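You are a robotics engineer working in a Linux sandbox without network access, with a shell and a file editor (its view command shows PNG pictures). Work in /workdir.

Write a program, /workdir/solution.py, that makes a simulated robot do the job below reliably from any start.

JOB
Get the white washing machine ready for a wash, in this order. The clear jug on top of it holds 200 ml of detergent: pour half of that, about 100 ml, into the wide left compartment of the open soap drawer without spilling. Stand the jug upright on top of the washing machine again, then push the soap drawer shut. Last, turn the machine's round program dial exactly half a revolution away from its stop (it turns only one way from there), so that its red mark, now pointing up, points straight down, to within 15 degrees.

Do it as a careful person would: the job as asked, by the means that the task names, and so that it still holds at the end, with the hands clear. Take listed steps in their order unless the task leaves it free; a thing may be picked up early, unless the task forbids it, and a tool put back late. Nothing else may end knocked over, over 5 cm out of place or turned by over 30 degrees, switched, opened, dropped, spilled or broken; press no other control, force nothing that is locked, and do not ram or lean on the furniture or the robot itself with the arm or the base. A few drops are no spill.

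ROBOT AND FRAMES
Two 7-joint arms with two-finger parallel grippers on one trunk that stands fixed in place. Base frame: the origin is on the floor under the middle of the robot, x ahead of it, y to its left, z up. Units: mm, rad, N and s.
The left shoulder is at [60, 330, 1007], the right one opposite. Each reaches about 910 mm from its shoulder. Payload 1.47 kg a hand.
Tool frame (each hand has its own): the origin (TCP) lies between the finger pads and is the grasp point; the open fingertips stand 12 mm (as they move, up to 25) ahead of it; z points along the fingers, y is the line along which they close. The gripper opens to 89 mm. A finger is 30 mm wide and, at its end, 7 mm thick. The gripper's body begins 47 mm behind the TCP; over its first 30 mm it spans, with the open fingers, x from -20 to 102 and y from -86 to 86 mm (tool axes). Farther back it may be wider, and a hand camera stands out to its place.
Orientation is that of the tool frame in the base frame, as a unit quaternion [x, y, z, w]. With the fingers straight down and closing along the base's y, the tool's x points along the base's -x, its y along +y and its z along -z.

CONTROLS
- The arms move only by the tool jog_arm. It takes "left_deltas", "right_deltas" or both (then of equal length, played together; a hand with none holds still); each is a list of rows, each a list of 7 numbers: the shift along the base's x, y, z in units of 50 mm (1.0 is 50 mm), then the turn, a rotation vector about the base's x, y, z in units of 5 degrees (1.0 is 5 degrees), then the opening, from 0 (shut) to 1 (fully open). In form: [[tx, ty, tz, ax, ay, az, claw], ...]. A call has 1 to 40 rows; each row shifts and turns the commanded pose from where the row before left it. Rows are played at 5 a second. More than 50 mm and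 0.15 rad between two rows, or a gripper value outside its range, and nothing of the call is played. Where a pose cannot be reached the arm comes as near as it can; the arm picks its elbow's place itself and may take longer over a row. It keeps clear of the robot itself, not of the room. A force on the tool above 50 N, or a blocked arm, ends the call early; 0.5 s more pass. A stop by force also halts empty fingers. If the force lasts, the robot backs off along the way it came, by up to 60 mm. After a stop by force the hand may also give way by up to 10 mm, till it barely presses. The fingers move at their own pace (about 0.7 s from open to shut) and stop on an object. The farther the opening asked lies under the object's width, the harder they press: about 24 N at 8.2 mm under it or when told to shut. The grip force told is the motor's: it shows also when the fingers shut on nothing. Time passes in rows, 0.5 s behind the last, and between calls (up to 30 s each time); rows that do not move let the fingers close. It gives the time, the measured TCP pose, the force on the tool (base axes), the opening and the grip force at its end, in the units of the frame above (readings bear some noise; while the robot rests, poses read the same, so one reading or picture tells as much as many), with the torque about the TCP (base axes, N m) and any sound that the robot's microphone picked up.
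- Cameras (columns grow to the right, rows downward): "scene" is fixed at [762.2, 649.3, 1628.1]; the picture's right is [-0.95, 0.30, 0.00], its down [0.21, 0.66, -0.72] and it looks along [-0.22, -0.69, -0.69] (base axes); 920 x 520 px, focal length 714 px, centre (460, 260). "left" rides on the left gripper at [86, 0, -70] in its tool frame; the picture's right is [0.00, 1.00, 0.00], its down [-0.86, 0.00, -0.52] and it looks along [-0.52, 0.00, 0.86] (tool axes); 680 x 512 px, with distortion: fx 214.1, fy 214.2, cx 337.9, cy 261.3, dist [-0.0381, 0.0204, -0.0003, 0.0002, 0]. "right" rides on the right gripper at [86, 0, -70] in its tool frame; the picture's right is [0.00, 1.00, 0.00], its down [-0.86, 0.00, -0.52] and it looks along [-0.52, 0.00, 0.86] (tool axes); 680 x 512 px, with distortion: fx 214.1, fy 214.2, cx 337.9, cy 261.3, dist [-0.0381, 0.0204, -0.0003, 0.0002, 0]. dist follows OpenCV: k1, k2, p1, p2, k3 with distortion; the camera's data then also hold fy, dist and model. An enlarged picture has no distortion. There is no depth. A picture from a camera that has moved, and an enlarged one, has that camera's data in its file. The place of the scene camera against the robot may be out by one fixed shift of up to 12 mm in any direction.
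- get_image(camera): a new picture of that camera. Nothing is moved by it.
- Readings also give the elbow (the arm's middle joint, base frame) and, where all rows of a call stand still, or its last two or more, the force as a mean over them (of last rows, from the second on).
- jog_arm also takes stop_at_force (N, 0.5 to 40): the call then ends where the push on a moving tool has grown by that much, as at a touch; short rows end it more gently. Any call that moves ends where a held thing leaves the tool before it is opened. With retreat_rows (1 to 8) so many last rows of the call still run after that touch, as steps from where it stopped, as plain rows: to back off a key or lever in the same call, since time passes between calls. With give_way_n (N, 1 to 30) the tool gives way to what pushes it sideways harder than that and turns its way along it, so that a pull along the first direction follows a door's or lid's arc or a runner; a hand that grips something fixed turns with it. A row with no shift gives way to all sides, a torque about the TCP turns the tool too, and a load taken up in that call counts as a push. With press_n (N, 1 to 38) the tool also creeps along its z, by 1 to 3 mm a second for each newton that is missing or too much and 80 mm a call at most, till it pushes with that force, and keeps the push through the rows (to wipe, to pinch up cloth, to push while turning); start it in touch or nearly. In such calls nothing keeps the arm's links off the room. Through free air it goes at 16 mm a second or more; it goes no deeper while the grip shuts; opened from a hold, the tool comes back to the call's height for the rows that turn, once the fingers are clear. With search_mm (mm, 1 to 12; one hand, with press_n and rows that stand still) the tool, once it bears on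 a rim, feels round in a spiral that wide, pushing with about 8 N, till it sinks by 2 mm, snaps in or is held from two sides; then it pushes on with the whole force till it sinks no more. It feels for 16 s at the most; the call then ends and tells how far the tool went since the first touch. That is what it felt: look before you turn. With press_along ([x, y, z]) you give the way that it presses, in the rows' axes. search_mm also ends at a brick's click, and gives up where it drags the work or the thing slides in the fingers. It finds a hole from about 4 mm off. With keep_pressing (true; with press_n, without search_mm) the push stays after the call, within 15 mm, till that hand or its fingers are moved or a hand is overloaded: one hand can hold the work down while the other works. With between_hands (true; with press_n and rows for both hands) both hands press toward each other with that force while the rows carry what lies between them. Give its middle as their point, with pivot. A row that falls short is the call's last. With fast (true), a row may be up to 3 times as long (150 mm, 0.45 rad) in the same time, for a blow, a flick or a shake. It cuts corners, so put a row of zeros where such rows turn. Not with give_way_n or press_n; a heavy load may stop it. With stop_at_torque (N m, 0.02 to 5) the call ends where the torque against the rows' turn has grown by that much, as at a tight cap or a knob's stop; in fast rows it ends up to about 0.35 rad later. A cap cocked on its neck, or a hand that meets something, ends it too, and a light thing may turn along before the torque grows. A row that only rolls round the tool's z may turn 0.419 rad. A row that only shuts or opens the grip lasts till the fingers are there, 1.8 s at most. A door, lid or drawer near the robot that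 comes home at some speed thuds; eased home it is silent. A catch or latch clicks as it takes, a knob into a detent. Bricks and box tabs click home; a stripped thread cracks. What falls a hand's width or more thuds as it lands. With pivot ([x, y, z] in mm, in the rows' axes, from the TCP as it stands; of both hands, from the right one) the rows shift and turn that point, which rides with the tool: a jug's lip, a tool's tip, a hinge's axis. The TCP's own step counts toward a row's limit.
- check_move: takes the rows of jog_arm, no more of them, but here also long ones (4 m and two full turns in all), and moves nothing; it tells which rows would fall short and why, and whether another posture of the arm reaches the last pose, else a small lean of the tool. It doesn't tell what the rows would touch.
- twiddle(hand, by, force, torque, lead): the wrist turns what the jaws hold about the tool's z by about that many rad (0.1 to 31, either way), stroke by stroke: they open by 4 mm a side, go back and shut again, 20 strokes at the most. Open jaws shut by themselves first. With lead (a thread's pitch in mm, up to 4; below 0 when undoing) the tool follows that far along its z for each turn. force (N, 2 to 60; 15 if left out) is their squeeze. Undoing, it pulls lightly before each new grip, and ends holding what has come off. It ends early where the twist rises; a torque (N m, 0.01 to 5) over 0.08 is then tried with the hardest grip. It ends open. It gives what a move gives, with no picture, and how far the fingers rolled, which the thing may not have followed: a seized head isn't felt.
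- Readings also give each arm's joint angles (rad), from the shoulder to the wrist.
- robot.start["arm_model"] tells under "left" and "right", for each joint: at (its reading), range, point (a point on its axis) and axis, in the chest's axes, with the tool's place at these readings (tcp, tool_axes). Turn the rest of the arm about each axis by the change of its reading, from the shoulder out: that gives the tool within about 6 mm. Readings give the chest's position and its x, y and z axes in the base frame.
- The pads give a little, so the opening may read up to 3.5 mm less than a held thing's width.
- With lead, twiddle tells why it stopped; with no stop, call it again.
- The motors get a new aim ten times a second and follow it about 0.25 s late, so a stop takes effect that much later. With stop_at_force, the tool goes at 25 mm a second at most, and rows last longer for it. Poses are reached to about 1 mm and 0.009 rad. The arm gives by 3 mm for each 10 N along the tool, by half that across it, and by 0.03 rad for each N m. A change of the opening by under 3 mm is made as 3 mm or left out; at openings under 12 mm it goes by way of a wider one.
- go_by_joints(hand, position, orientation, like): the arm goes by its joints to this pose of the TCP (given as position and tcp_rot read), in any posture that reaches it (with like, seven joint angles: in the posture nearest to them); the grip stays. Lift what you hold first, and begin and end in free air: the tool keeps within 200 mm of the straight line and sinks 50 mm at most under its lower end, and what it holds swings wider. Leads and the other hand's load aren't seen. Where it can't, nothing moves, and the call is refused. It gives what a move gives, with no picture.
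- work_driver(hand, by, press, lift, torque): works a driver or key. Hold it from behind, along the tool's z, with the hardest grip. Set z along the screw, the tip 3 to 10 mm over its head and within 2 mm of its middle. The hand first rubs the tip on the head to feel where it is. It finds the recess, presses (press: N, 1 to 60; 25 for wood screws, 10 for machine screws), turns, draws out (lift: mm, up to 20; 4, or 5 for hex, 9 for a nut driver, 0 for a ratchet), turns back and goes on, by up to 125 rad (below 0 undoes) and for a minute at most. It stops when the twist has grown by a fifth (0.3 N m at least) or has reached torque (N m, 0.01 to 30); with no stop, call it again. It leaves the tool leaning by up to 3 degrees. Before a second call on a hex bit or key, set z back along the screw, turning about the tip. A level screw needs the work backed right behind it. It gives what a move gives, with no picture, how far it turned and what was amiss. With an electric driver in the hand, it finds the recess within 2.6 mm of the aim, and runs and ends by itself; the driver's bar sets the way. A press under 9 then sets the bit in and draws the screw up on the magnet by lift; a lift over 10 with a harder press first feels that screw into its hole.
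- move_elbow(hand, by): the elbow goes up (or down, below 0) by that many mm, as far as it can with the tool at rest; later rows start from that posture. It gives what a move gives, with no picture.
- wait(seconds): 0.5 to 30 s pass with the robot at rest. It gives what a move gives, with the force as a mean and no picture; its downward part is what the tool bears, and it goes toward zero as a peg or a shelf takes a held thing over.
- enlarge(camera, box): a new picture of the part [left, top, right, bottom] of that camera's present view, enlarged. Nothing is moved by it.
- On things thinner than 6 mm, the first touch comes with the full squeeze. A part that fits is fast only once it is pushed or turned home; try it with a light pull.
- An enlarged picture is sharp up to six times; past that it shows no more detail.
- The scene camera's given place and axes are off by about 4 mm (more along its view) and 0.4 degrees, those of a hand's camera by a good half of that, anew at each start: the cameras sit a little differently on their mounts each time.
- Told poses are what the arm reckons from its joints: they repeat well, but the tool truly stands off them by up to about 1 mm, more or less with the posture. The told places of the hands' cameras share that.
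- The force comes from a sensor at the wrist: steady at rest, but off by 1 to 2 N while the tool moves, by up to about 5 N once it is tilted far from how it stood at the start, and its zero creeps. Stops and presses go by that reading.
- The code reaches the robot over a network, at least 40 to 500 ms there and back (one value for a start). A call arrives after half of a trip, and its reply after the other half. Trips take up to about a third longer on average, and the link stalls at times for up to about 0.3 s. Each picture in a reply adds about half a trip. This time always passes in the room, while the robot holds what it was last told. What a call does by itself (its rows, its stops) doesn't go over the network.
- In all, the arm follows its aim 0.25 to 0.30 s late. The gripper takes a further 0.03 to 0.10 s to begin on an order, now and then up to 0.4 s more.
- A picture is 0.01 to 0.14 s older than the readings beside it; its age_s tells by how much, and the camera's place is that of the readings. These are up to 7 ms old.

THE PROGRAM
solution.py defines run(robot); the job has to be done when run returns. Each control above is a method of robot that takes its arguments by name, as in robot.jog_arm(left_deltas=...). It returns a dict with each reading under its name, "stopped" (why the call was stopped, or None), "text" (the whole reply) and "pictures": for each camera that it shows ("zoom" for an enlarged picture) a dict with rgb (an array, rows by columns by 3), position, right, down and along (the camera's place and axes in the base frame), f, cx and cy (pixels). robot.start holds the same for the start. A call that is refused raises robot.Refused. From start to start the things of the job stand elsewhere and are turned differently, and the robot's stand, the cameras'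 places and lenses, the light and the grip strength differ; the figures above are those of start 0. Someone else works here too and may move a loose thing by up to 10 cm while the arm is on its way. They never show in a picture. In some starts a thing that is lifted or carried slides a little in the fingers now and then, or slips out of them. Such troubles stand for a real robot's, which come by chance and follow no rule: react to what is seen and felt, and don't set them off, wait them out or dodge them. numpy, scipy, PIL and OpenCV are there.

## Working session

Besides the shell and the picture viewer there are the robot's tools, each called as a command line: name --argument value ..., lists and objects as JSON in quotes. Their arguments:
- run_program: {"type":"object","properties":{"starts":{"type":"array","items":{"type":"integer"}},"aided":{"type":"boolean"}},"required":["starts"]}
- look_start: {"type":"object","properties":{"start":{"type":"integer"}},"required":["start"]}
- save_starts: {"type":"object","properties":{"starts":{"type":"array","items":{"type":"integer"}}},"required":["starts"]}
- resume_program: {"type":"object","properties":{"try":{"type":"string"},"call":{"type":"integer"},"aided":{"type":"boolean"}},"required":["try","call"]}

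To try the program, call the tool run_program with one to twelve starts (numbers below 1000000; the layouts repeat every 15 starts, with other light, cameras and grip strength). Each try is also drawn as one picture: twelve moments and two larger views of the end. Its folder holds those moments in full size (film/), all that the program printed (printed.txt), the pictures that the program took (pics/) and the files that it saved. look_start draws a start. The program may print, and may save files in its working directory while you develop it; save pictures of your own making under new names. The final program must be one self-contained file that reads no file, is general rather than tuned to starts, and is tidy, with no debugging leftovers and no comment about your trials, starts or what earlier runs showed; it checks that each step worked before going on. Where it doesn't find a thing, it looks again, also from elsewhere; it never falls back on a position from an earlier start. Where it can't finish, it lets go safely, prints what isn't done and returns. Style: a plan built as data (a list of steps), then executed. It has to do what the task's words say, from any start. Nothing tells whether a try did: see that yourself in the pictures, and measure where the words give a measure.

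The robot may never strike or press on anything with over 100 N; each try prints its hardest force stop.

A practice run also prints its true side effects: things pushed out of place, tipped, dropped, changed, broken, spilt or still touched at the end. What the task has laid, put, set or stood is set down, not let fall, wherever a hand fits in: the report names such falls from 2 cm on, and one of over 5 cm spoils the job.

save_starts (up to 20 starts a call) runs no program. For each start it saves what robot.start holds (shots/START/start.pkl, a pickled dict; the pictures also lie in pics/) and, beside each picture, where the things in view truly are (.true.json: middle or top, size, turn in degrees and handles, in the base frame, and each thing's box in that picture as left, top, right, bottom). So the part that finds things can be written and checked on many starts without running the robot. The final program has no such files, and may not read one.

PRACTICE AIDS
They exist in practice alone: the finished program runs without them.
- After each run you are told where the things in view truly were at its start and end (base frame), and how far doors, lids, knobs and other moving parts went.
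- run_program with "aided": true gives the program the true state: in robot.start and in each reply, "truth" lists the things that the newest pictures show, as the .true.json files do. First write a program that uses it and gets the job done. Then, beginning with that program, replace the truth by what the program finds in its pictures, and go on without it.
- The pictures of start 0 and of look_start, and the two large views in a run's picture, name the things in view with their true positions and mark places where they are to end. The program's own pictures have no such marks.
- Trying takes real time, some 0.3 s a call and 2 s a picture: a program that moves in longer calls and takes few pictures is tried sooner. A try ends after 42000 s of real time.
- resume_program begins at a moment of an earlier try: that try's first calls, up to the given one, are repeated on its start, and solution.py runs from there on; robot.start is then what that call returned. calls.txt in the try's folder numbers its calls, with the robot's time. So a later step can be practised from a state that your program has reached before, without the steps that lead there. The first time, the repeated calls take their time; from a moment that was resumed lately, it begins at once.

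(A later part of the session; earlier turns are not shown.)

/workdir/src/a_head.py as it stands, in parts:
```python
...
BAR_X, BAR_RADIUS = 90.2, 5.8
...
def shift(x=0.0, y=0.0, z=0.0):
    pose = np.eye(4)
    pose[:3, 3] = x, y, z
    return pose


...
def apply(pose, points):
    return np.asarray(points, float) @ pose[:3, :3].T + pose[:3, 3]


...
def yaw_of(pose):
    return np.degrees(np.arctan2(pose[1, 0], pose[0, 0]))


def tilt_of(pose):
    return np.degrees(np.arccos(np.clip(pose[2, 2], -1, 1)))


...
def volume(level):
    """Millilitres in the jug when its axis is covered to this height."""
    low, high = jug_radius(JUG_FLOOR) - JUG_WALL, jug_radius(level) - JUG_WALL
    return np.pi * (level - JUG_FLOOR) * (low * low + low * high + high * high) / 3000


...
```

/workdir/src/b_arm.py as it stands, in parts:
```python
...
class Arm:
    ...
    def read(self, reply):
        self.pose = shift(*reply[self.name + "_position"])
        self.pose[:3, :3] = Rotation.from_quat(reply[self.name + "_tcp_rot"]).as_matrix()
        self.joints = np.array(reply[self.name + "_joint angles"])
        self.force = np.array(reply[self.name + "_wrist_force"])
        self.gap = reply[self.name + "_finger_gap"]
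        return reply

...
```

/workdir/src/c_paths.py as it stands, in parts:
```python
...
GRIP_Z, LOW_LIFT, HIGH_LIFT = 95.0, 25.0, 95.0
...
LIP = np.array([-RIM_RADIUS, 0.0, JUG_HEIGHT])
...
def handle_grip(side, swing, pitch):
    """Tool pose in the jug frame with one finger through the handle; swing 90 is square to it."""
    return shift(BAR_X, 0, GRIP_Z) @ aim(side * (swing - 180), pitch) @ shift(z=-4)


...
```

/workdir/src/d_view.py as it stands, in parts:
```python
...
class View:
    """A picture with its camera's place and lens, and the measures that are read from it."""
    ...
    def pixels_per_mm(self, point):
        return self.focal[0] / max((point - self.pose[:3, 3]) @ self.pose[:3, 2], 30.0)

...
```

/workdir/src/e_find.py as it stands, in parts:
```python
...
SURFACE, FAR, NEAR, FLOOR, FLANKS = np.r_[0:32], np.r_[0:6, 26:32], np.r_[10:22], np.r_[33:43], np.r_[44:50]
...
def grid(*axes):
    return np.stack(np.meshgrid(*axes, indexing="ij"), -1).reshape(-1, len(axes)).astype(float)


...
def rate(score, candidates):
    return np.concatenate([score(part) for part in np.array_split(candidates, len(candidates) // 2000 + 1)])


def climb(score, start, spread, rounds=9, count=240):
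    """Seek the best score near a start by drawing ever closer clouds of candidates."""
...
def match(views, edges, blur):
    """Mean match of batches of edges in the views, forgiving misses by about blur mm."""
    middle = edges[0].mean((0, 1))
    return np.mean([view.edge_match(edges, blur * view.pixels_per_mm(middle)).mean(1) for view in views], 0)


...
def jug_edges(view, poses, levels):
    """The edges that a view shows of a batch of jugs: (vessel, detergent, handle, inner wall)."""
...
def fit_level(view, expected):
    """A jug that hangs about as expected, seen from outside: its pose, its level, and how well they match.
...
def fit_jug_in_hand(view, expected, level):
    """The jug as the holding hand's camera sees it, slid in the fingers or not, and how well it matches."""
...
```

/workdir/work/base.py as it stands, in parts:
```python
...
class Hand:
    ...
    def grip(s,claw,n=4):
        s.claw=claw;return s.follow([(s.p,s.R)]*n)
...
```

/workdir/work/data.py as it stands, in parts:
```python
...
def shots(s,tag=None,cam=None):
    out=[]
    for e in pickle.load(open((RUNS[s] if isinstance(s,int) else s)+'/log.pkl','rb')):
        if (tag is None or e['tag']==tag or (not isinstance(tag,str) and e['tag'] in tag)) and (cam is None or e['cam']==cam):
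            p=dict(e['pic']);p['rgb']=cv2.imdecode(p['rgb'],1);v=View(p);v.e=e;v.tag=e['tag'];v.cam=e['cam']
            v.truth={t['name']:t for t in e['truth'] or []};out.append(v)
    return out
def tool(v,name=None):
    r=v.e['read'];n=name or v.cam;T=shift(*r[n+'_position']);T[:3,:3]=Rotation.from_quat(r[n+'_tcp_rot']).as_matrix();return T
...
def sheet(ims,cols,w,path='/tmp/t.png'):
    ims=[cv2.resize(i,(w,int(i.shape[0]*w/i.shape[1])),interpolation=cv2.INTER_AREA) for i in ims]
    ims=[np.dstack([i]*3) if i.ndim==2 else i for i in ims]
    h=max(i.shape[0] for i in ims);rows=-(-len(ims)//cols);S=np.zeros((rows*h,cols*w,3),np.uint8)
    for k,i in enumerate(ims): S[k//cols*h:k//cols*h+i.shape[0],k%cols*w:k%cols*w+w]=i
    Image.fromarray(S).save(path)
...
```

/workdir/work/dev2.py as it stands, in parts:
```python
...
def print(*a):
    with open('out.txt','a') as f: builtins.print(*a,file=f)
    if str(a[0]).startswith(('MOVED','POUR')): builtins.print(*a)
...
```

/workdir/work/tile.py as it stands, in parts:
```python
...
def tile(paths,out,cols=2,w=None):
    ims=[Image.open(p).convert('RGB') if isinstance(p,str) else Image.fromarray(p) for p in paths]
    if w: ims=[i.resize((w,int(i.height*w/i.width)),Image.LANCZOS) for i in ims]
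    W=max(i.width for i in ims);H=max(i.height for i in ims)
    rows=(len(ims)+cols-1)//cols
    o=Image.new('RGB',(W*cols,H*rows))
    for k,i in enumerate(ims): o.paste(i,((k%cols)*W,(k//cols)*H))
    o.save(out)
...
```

View /workdir/runs/028_start52/film.png

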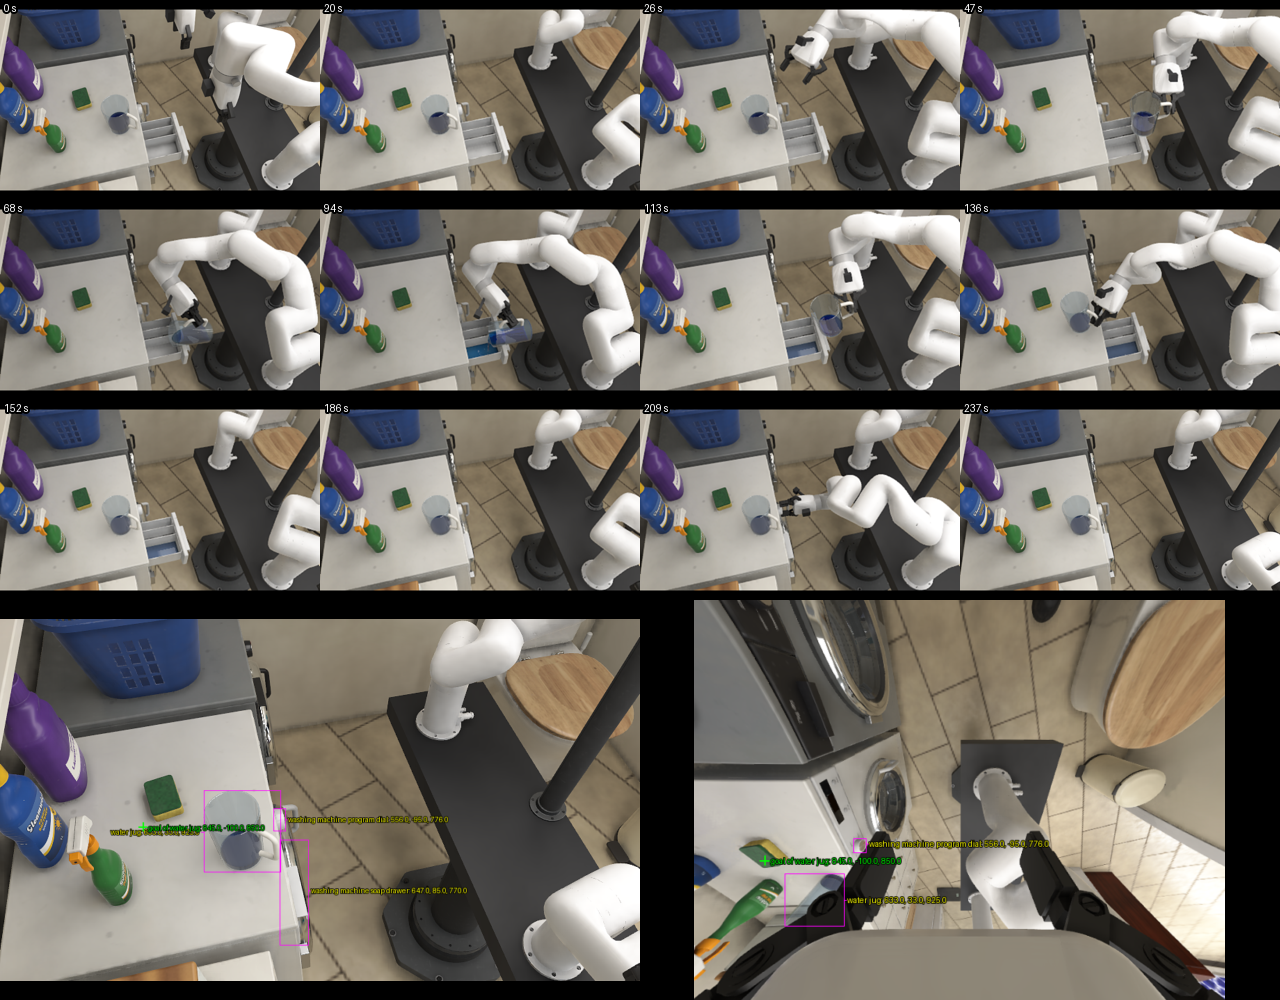

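```bash
cd /workdir; cat > work/t_final.py <<'E'
# in-hand pose and level from the pictures of tries without the dev wrapper
exec(open('/workdir/work/data.py').read())
import json
from multiprocessing import Pool
CAM=shift(86,0,-70);CAM[:3,:3]=np.array([[0,1,0],[-0.8536,0,-0.521],[-0.521,0,0.8536]]).T
def load(p):
    d=json.load(open(p[:-4]+'.json'));d['rgb']=np.array(Image.open(p).convert('RGB'));return View(d)
def one(r):
    s0=[load(r+f'/pics/000_{c}.png') for c in('scene','left')];sc=s0[0].pose[:3,3]
    V=[(os.path.basename(p)[:3],load(p)) for p in sorted(glob.glob(r+'/pics/*_zoom.png'))]
    isscene=[np.linalg.norm(v.pose[:3,3]-sc)<1 for _,v in V]
    first=[i for i in range(len(V)) if isscene[i] and np.linalg.norm(V[i-1][1].pose[:3,3]-V[i-2][1].pose[:3,3])<80 and not isscene[i-1] and i>5][0]
    G=None;out=[];last=None;pend=[];lev=38.
    for n,v in V[first:]:
        T=v.pose@np.linalg.inv(CAM)
        if G is None and np.linalg.norm(v.pose[:3,3]-sc)>1:
            c=[(tilt_of(T@np.linalg.inv(g)),k,g) for k in itertools.product((1,-1),(80,70,60),(12,24)) for g in [handle_grip(*k)] if abs((T@np.linalg.inv(g))[2,3]-945)<25]
            c=[x for x in c if x[0]<9]
            if c and v.pixels_per_mm(T[:3,3])>0 and len(pend)>=2:
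                f=[(fit_jug_in_hand(v,T@np.linalg.inv(g),38.)[1],k,g) for _,k,g in c];q,k,g=max(f,key=lambda x:x[0])
                if q>0.3: G=g;out.append(f'grip {k} bearing {yaw_of(T@np.linalg.inv(g)):.0f}');home=T@np.linalg.inv(g)
        J=None if G is None else T@np.linalg.inv(G)
        if J is not None and np.linalg.norm(v.pose[:3,3]-sc)>1 and np.linalg.norm(apply(J,LIP)[:2]-apply(home,LIP)[:2])<35:
            for m,w in pend:
                f=fit_level(w,J);out.append(f'  {m} level {volume(f.level):.0f} q{f.quality:.2f} lean {tilt_of(f.pose):.1f}');lev=f.level
            pend=[]
            s,q=fit_jug_in_hand(v,J,lev);rv=np.degrees(Rotation.from_matrix((np.linalg.inv(J)@s)[:3,:3]).as_rotvec())
            out.append(f'  {n} hand nominal tilt {tilt_of(J):.1f} rv {rv.round(1)} seen tilt {tilt_of(s):.1f} noseDown {np.degrees(np.arctan2(s[2,0],s[2,2])):.1f} q{q:.2f}')
        else: pend.append((n,v))
    return r+'\n'+'\n'.join(out)
if __name__=='__main__':
    for o in Pool(2).map(one,sys.argv[1:]): print(o)
E
OMP_NUM_THREADS=1 python work/t_final.py runs/028_start{50,52,59,70}
python - <<'E'
exec(open('/workdir/work/data.py').read())
ims=[np.array(Image.open(f'/workdir/runs/028_start{s}/pics/{n}_zoom.png').convert('RGB')) for s,ns in ((52,('046','049','052','055','071','074')),(50,('046','049','069','072','088','090'))) for n in ns]
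sheet(ims,6,320)
E
```

```text
runs/028_start50
grip (1, 80, 12) bearing 180
  038 level 210 q0.75 lean 5.7
  043 level 202 q0.77 lean 5.6
  046 hand nominal tilt 0.7 rv [ 4.7 -1.3  1.9] seen tilt 4.4 noseDown 1.2 q0.44
  049 hand nominal tilt 67.3 rv [ 4.5 -1.3  1.9] seen tilt 68.6 noseDown 68.6 q0.36
  061 level 119 q0.77 lean 4.6
  066 level 115 q0.73 lean 4.0
  069 hand nominal tilt 4.7 rv [ 7.4 -1.7  3.6] seen tilt 3.1 noseDown 1.1 q0.49
  072 hand nominal tilt 66.9 rv [ 6.9 -2.2  3.7] seen tilt 69.2 noseDown 69.2 q0.40
  083 level 88 q0.79 lean 2.5
  088 level 81 q0.70 lean 2.2
  090 hand nominal tilt 7.4 rv [ 7.2 -1.8  3.4] seen tilt 1.1 noseDown 0.8 q0.47
runs/028_start52
grip (1, 70, 24) bearing -170
  038 level 200 q0.52 lean 0.9
  043 level 201 q0.66 lean 3.0
  046 hand nominal tilt 0.5 rv [ -1.8  -1.1 -12.2] seen tilt 2.1 noseDown 1.4 q0.39
  049 hand nominal tilt 67.1 rv [ -0.6   0.2 -10. ] seen tilt 66.9 noseDown 66.9 q0.36
  052 hand nominal tilt 2.2 rv [ -1.   -0.3 -11.2] seen tilt 1.3 noseDown 0.4 q0.36
  055 hand nominal tilt 68.8 rv [ -0.6   0.7 -10.3] seen tilt 68.1 noseDown 68.1 q0.37
  066 level 86 q0.62 lean 1.7
  071 level 98 q0.64 lean 0.7
  074 hand nominal tilt 1.4 rv [ -1.    0.2 -11.6] seen tilt 1.9 noseDown 0.9 q0.31
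runs/028_start59
grip (1, 70, 24) bearing -170
  039 level 200 q0.70 lean 2.2
  048 level 200 q0.62 lean 2.2
  051 hand nominal tilt 0.7 rv [ -0.5  -1.6 -11.2] seen tilt 2.0 noseDown 1.8 q0.41
  055 hand nominal tilt 67.8 rv [ -0.1   0.3 -10.1] seen tilt 67.5 noseDown 67.5 q0.35
  067 level 124 q0.70 lean 1.6
  072 level 119 q0.63 lean 4.4
  075 hand nominal tilt 0.6 rv [ -0.2  -1.5 -10.9] seen tilt 1.7 noseDown 1.6 q0.39
  078 hand nominal tilt 68.0 rv [ 4.4 -1.9 -8.4] seen tilt 69.5 noseDown 69.5 q0.32
  081 hand nominal tilt 0.0 rv [ 6.9 -2.7 -7. ] seen tilt 7.2 noseDown 2.3 q0.44
  084 hand nominal tilt 66.1 rv [ 9.9 -3.7 -6.1] seen tilt 68.9 noseDown 68.9 q0.35
  087 hand nominal tilt 7.2 rv [ 9.1 -3.5 -7.1] seen tilt 2.7 noseDown 1.5 q0.44
  099 level 90 q0.68 lean 3.2
  104 level 87 q0.63 lean 2.6
  106 hand nominal tilt 7.1 rv [ 9.2 -3.4 -6.7] seen tilt 2.7 noseDown 1.3 q0.44
runs/028_start70
grip (1, 70, 24) bearing 100
  040 level 210 q0.73 lean 2.0
  045 level 200 q0.70 lean 2.1
  048 hand nominal tilt 0.7 rv [ -0.8  -1.4 -12.4] seen tilt 1.9 noseDown 1.5 q0.40
  051 hand nominal tilt 67.9 rv [ -0.9  -0.8 -10.9] seen tilt 68.8 noseDown 68.8 q0.36
  063 level 130 q0.72 lean 2.0
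  068 level 123 q0.72 lean 2.5
  071 hand nominal tilt 0.7 rv [ -0.7  -1.1 -12.8] seen tilt 1.8 noseDown 1.6 q0.41
  074 hand nominal tilt 67.2 rv [ -0.2  -0.2 -12.2] seen tilt 67.5 noseDown 67.5 q0.37
  085 level 101 q0.75 lean 1.9
  090 level 96 q0.70 lean 2.6
  092 hand nominal tilt 0.9 rv [ -0.4  -0.4 -12. ] seen tilt 1.3 noseDown 0.7 q0.42
```

View /tmp/t.png

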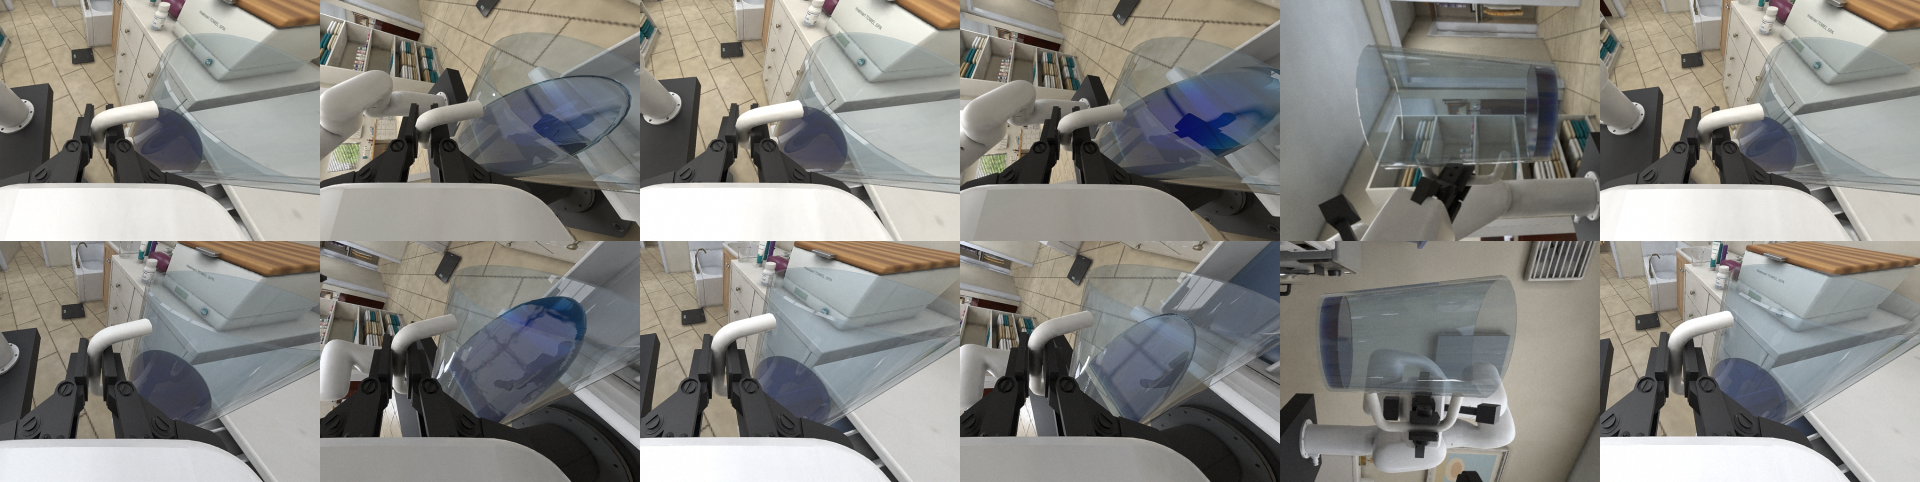

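```bash
cd /workdir; cat work/exp_base.py | head -60; cat > /tmp/h.py <<'E'
exec(open('/workdir/work/data.py').read())
from multiprocessing import Pool
SAG=0.6
def slid(grip, slides):
    """batch of jug-frame moves"""
    moves=np.tile(np.eye(4),(len(slides),1,1))
    R=Rotation.from_rotvec(np.radians(slides[:,3:4])*grip[:3,1])*Rotation.from_rotvec(np.radians(slides[:,4:5])*Y)*Rotation.from_rotvec(np.radians(slides[:,5:6])*Z)
    moves[:,:3,:3]=R.as_matrix();moves[:,:3,3]=slides[:,:3]
    return shift(BAR_X,0,GRIP_Z)@moves@shift(-BAR_X,0,-GRIP_Z)
def fit2(view,expected,grip,level,k):
    up=tilt_of(expected)<20
    weights=np.array([0.46,0.28*up,0.14,0.12])
    def score(blur):
        def rated(at):
            vessel, detergent, handle, inner = jug_edges(view, expected@slid(grip,at-[0,0,0,0,SAG*up,0,0]), level + at[:, 6])
            above_fingers = handle.reshape(len(at), 2, -1, 2, 3)[:, :, :5].reshape(len(at), -1, 2, 3)
            parts = zip((vessel, detergent[:, SURFACE], above_fingers, inner), weights / weights.sum())
            strain = at ** 2 @ (k[0], k[0], k[0], 0, k[1], 0, 1e-3)
            return sum(weight * match([view], edges, blur) for edges, weight in parts) - strain
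        return rated
    twists = np.arange(-13.5, 14, 1.5)
    candidates = grid((-2,0,2), (-2, 0, 2), (-4, -2, 0, 2), twists, [0], twists, [0])
    starts = candidates[np.argsort(-rate(score(1.2), candidates))[:6]]
    found = [climb(score(0.6), at, (1, 1, 1, 1, 0.3, 1, 1), 8, 160) for at in starts]
    return climb(score(0.35), max(found, key=lambda one: one[1])[0], [0.4,0.4,0.4,0.4,0.2,0.4,0.4])
def one(r):
    out=[];G=None
    for v in shots(r,('follow_slide','slide_in_hand')):
        x=v.e['extra']
        if G is None: G=x['grip']
        T=tool(v)@np.linalg.inv(G)
        s,q=fit_jug_in_hand(v,T,x['level']);rv=np.degrees(Rotation.from_matrix((np.linalg.inv(T)@s)[:3,:3]).as_rotvec())
        o=f"  t{tilt_of(T):3.0f} free {rv.round(1)} q{q:.2f}"
        for k in ((3e-4,1e-2),(1e-3,3e-2)):
            at,q=fit2(v,T,G,x['level'],k);o+=f" | {at[3:6].round(1)} d{at[:3].round(0)} q{q:.2f}"
        out.append(o)
    return r+'\n'+'\n'.join(out)
for o in Pool(2).map(one,sorted(glob.glob('runs/025_*'))+['runs/023_start42','runs/023_start40','runs/022_start15','runs/023_start31']): print(o)
E
OMP_NUM_THREADS=1 python /tmp/h.py
```

```text
np.set_printoptions(precision=2,suppress=True,legacy='1.25',linewidth=200)
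def note(*a):
    with open('out.txt','a') as f: print(*a,file=f)
class Mini(Arm):
    def __init__(s,robot,name):
        s.robot,s.name=robot,name;s.read(robot.start);s.goal,s.opening,s.clicks=s.pose,0.0,0
class Rig:
    def __init__(s,robot,name,machine,slide,bearing,side):
        s.robot=robot;s.a=Mini(robot,name);s.grip=handle_grip(side,80,24);s.pour=PourPath(Room(machine,slide),bearing);s.n=name
    def go(s,tilts): s.a.play([s.pour.at(t)@s.grip for t in tilts])
    def tilt(s): return tilt_of(s.a.pose@np.linalg.inv(s.grip))
    def w(s,sec=0.5):
        r=s.a.read(s.robot.wait(seconds=sec));s.t=r['time_s'];s.T=r[s.n+'_wrist_torque'];return r[s.n+'_mean force'][2]
    def shot(s,box=(370,230,660,440)):
        p=s.robot.enlarge(camera='scene',box=list(box));return [t['tilt'] for t in p['truth'] if t['name']=='water jug']
runs/025_start29
  t  0 free [-0.7 -0.2 -1.2] q0.42 | [ 0.8  0.3 -1.2] d[ 0. -1.  3.] q0.42 | [ 0.8  0.3 -1.2] d[ 0. -1.  3.] q0.41
  t 68 free [-0.5  0.1 -1.4] q0.34 | [ 0.5  0.  -1.4] d[ 0. -1.  3.] q0.34 | [ 0.5  0.  -1.4] d[ 0. -1.  3.] q0.34
  t  0 free [ 1.7 -0.7  0.8] q0.41 | [-1.7  0.2  0.8] d[ 0. -0.  0.] q0.41 | [-1.7  0.2  0.8] d[ 0. -0.  0.] q0.41
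  t 68 free [ 5.4 -1.8  3.4] q0.31 | [-6.3 -0.2  4.2] d[-1. -0. -1.] q0.30 | [-6.3 -0.2  4.2] d[-1. -0. -1.] q0.30
  t  0 free [ 5.3 -1.4  3.4] q0.45 | [-5.4  0.2  3.4] d[ 0. -1. -0.] q0.45 | [-5.4  0.2  3.4] d[ 0. -1. -0.] q0.44
  t 67 free [ 6.  -1.   3.5] q0.35 | [-6.1  0.2  3.5] d[-1. -1. -1.] q0.35 | [-6.1  0.2  3.5] d[-0. -1. -1.] q0.35
  t  5 free [ 5.4 -1.3  3.3] q0.45 | [-5.5  0.4  3.3] d[ 0. -1. -0.] q0.45 | [-5.6  0.3  3.4] d[ 0. -1.  0.] q0.45
  t  6 free [ 5.5 -1.4  3.5] q0.48 | [-5.6  0.3  3.6] d[ 1. -0.  0.] q0.48 | [-5.6  0.3  3.6] d[ 1. -0.  0.] q0.47
runs/025_start33
  t  0 free [-0.  -0.7 -1.1] q0.40 | [ 0.  -0.1 -1. ] d[-1. -1.  0.] q0.39 | [ 0.  -0.1 -1.1] d[-1. -1.  0.] q0.39
  t 68 free [-0.1 -0.9 -1.2] q0.36 | [-0.3 -0.6 -1.1] d[-1. -1.  0.] q0.35 | [-0.4 -0.4 -1.1] d[-1. -2. -0.] q0.35
  t  0 free [ 0.3 -0.7 -1. ] q0.38 | [-0.3 -0.  -1. ] d[-1. -2.  0.] q0.38 | [-0.3 -0.  -1. ] d[-1. -2.  0.] q0.38
  t 68 free [ 0.3 -0.5 -1. ] q0.38 | [-0.3 -0.5 -1. ] d[-1. -2. -0.] q0.38 | [-0.3 -0.4 -1. ] d[-1. -2. -0.] q0.37
  t  0 free [ 0.3 -0.7 -0.7] q0.39 | [-0.3 -0.1 -0.8] d[-1. -1. -0.] q0.39 | [-0.3 -0.  -0.7] d[-1. -1. -0.] q0.39
  t  0 free [ 0.2 -0.4 -0.5] q0.42 | [-0.1  0.1 -0.6] d[-1. -1. -0.] q0.42 | [-0.1  0.1 -0.6] d[-1. -0. -0.] q0.42
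runs/025_start34
  t  0 free [-0.3 -0.4 -1.5] q0.44 | [ 0.4  0.1 -1.6] d[-0. -3.  3.] q0.44 | [ 0.3  0.2 -1.5] d[ 0. -3.  3.] q0.43
  t 68 free [ 0.8 -0.8  0.3] q0.36 | [-0.8 -0.6  0.3] d[-2. -3.  1.] q0.36 | [-0.7 -0.3  0.3] d[-2. -3.  2.] q0.34
  t  0 free [-0.4 -0.4 -1.4] q0.45 | [ 0.4  0.1 -1.4] d[-0. -3.  3.] q0.45 | [ 0.4  0.1 -1.4] d[-0. -3.  3.] q0.43
  t 67 free [ 0.4 -0.5  0.3] q0.37 | [-0.4 -0.4  0.3] d[-1. -3.  2.] q0.36 | [-0.5 -0.4  0.3] d[-1. -3.  2.] q0.35
  t  0 free [-0.2 -0.4 -1.2] q0.47 | [ 0.3  0.2 -1.2] d[-0. -3.  3.] q0.47 | [ 0.3  0.2 -1.2] d[-0. -3.  3.] q0.45
  t  0 free [ 0.5 -0.3 -0.7] q0.43 | [-1.1 -0.3 -0.2] d[-1. -2.  3.] q0.43 | [-1.1 -0.2 -0.2] d[-1. -2.  3.] q0.42
runs/025_start35
  t  0 free [-0.1 -1.3 -0.6] q0.45 | [ 0.8 -0.2 -2.1] d[ 3. -4. -1.] q0.43 | [ 0.  -0.6 -0.6] d[ 2. -2. -0.] q0.43
  t 68 free [ 0.6 -0.9 -0.5] q0.32 | [-0.6 -0.7 -0.5] d[ 2. -2. -1.] q0.32 | [-0.5 -0.5 -0.5] d[ 2. -2. -1.] q0.31
  t  0 free [-0.1 -1.2 -0.5] q0.40 | [ 0.8  0.1 -1.8] d[ 2. -4. -2.] q0.41 | [ 0.7  0.1 -1.8] d[ 2. -4. -2.] q0.39
  t  1 free [-0.6 -0.5 -1.8] q0.47 | [ 0.6  0.  -1.8] d[ 2. -4. -2.] q0.47 | [ 0.6  0.  -1.7] d[ 2. -4. -2.] q0.45
runs/025_start37
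  t  1 free [ 2.1 -0.7 -3.8] q0.42 | [-2.   0.1 -3.8] d[ 0. -1. -2.] q0.42 | [-2.   0.1 -3.8] d[ 0. -1. -2.] q0.42
  t 68 free [ 2.7 -1.2 -2.5] q0.34 | [-2.8 -0.6 -2.5] d[-2. -1. -2.] q0.34 | [-3.  -0.5 -2.4] d[-2. -0. -3.] q0.32
  t  2 free [ 5.2 -2.  -0.7] q0.44 | [-5.3  0.4 -1. ] d[-1.  1. -2.] q0.43 | [-5.3  0.4 -1. ] d[-1.  1. -2.] q0.42
  t 67 free [ 6.5 -1.7  0.2] q0.37 | [-5.1  0.4  0.1] d[-3. -0. -5.] q0.38 | [-6.1 -0.1  0.3] d[-2.  1. -3.] q0.36
  t  5 free [ 4.8 -1.  -1.2] q0.45 | [-4.9  0.4 -1.2] d[-1.  0. -3.] q0.45 | [-4.9  0.3 -1.2] d[-1.  0. -3.] q0.44
  t  6 free [ 5.4 -0.9 -0.9] q0.48 | [-5.5 -0.3 -0.6] d[-1.  1. -1.] q0.49 | [-5.5 -0.3 -0.5] d[-1.  1. -1.] q0.48
runs/025_start42
  t  0 free [-1.5 -1.3 -0.3] q0.42 | [-1.6 -0.1 -0.3] d[1. 2. 1.] q0.42 | [-1.6 -0.1 -0.4] d[1. 2. 1.] q0.42
  t 68 free [-2.  -0.9 -0.8] q0.37 | [-2.1 -0.2 -0.8] d[1. 1. 0.] q0.37 | [-2.1 -0.1 -0.8] d[1. 1. 0.] q0.37
  t  0 free [-1.7 -1.2 -0.5] q0.41 | [-1.8 -0.  -0.5] d[1. 2. 1.] q0.41 | [-1.8 -0.  -0.6] d[1. 2. 1.] q0.41
  t  0 free [-3.4 -2.  -1.6] q0.51 | [-3.7 -0.1 -1.6] d[ 1.  1. -0.] q0.51 | [-3.7 -0.1 -1.6] d[ 1.  1. -0.] q0.51
runs/023_start42
  t  0 free [-2.6 -0.7 -1. ] q0.39 | [-2.6  0.3 -1. ] d[ 2. -0. -1.] q0.39 | [-2.6  0.2 -0.9] d[ 2. -0. -1.] q0.39
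  t  0 free [-9.1 -2.6 -5.4] q0.39 | [-9.4  0.1 -5.5] d[ 1.  1. -2.] q0.40 | [-9.4  0.1 -5.5] d[ 1.  1. -2.] q0.39
  t  9 free [-8.7 -2.7 -4.4] q0.40 | [-8.2 -0.1 -3.7] d[ 2.  4. -3.] q0.43 | [-8.2 -0.1 -3.8] d[ 2.  4. -3.] q0.41
runs/023_start40
  t  0 free [-1.  -2.  -1.3] q0.42 | [ 0.5 -0.2 -0.9] d[ 2. -3. -2.] q0.43 | [ 0.5 -0.2 -0.8] d[ 2. -3. -2.] q0.42
  t  0 free [ 3.9 -2.4  1.6] q0.43 | [-3.8 -0.1  1.5] d[ 2. -3. -4.] q0.45 | [-3.9 -0.1  1.6] d[ 2. -2. -4.] q0.44
  t  4 free [ 5.7 -2.8  3.2] q0.49 | [-6.6  0.1  3.7] d[ 1. -2. -4.] q0.47 | [-6.9 -0.2  4.3] d[ 1. -2. -3.] q0.46
runs/022_start15
  t  0 free [ 4.7 -2.1 -9.3] q0.39 | [-4.8  0.2 -9.5] d[-1.  1. -5.] q0.38 | [-4.9  0.1 -9.5] d[-1.  1. -5.] q0.36
  t  5 free [ 4.8 -1.8 -9.1] q0.34 | [ -3.   -0.3 -10.9] d[-4. -1. -5.] q0.34 | [-4.8 -0.6 -8.9] d[-2.  1. -3.] q0.33
  t  5 free [ 6.9 -2.5 -7.2] q0.34 | [-6.1 -0.4 -8. ] d[-4.  1. -5.] q0.33 | [-7.4  0.2 -7. ] d[-1.  2. -4.] q0.33
  t  6 free [11.8 -3.1 -2.6] q0.41 | [-11.7   0.2  -3.2] d[-1.  3. -4.] q0.40 | [-11.7   0.2  -3.2] d[-1.  3. -4.] q0.38
runs/023_start31
  t  0 free [ 1.3 -1.9 -3.4] q0.40 | [-1.3 -1.  -3.4] d[ 1. -1.  0.] q0.38 | [-1.4 -0.8 -3.3] d[ 0. -0. -0.] q0.37
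  t  2 free [ 1.8 -1.7 -3. ] q0.40 | [-1.7 -0.8 -2.8] d[ 1. -0. -0.] q0.39 | [-1.6 -0.1 -3.3] d[-1. -1. -2.] q0.38
  t  2 free [ 1.5 -2.  -3.2] q0.40 | [-1.7 -0.8 -3. ] d[-0. -0. -1.] q0.40 | [-1.7 -0.7 -3. ] d[-0. -0. -1.] q0.38
  t  2 free [ 1.  -1.9 -3.2] q0.41 | [-2.4  0.7 -1.4] d[ 1. -1. -2.] q0.40 | [-2.6  0.4 -1.3] d[ 1. -0. -1.] q0.39
```

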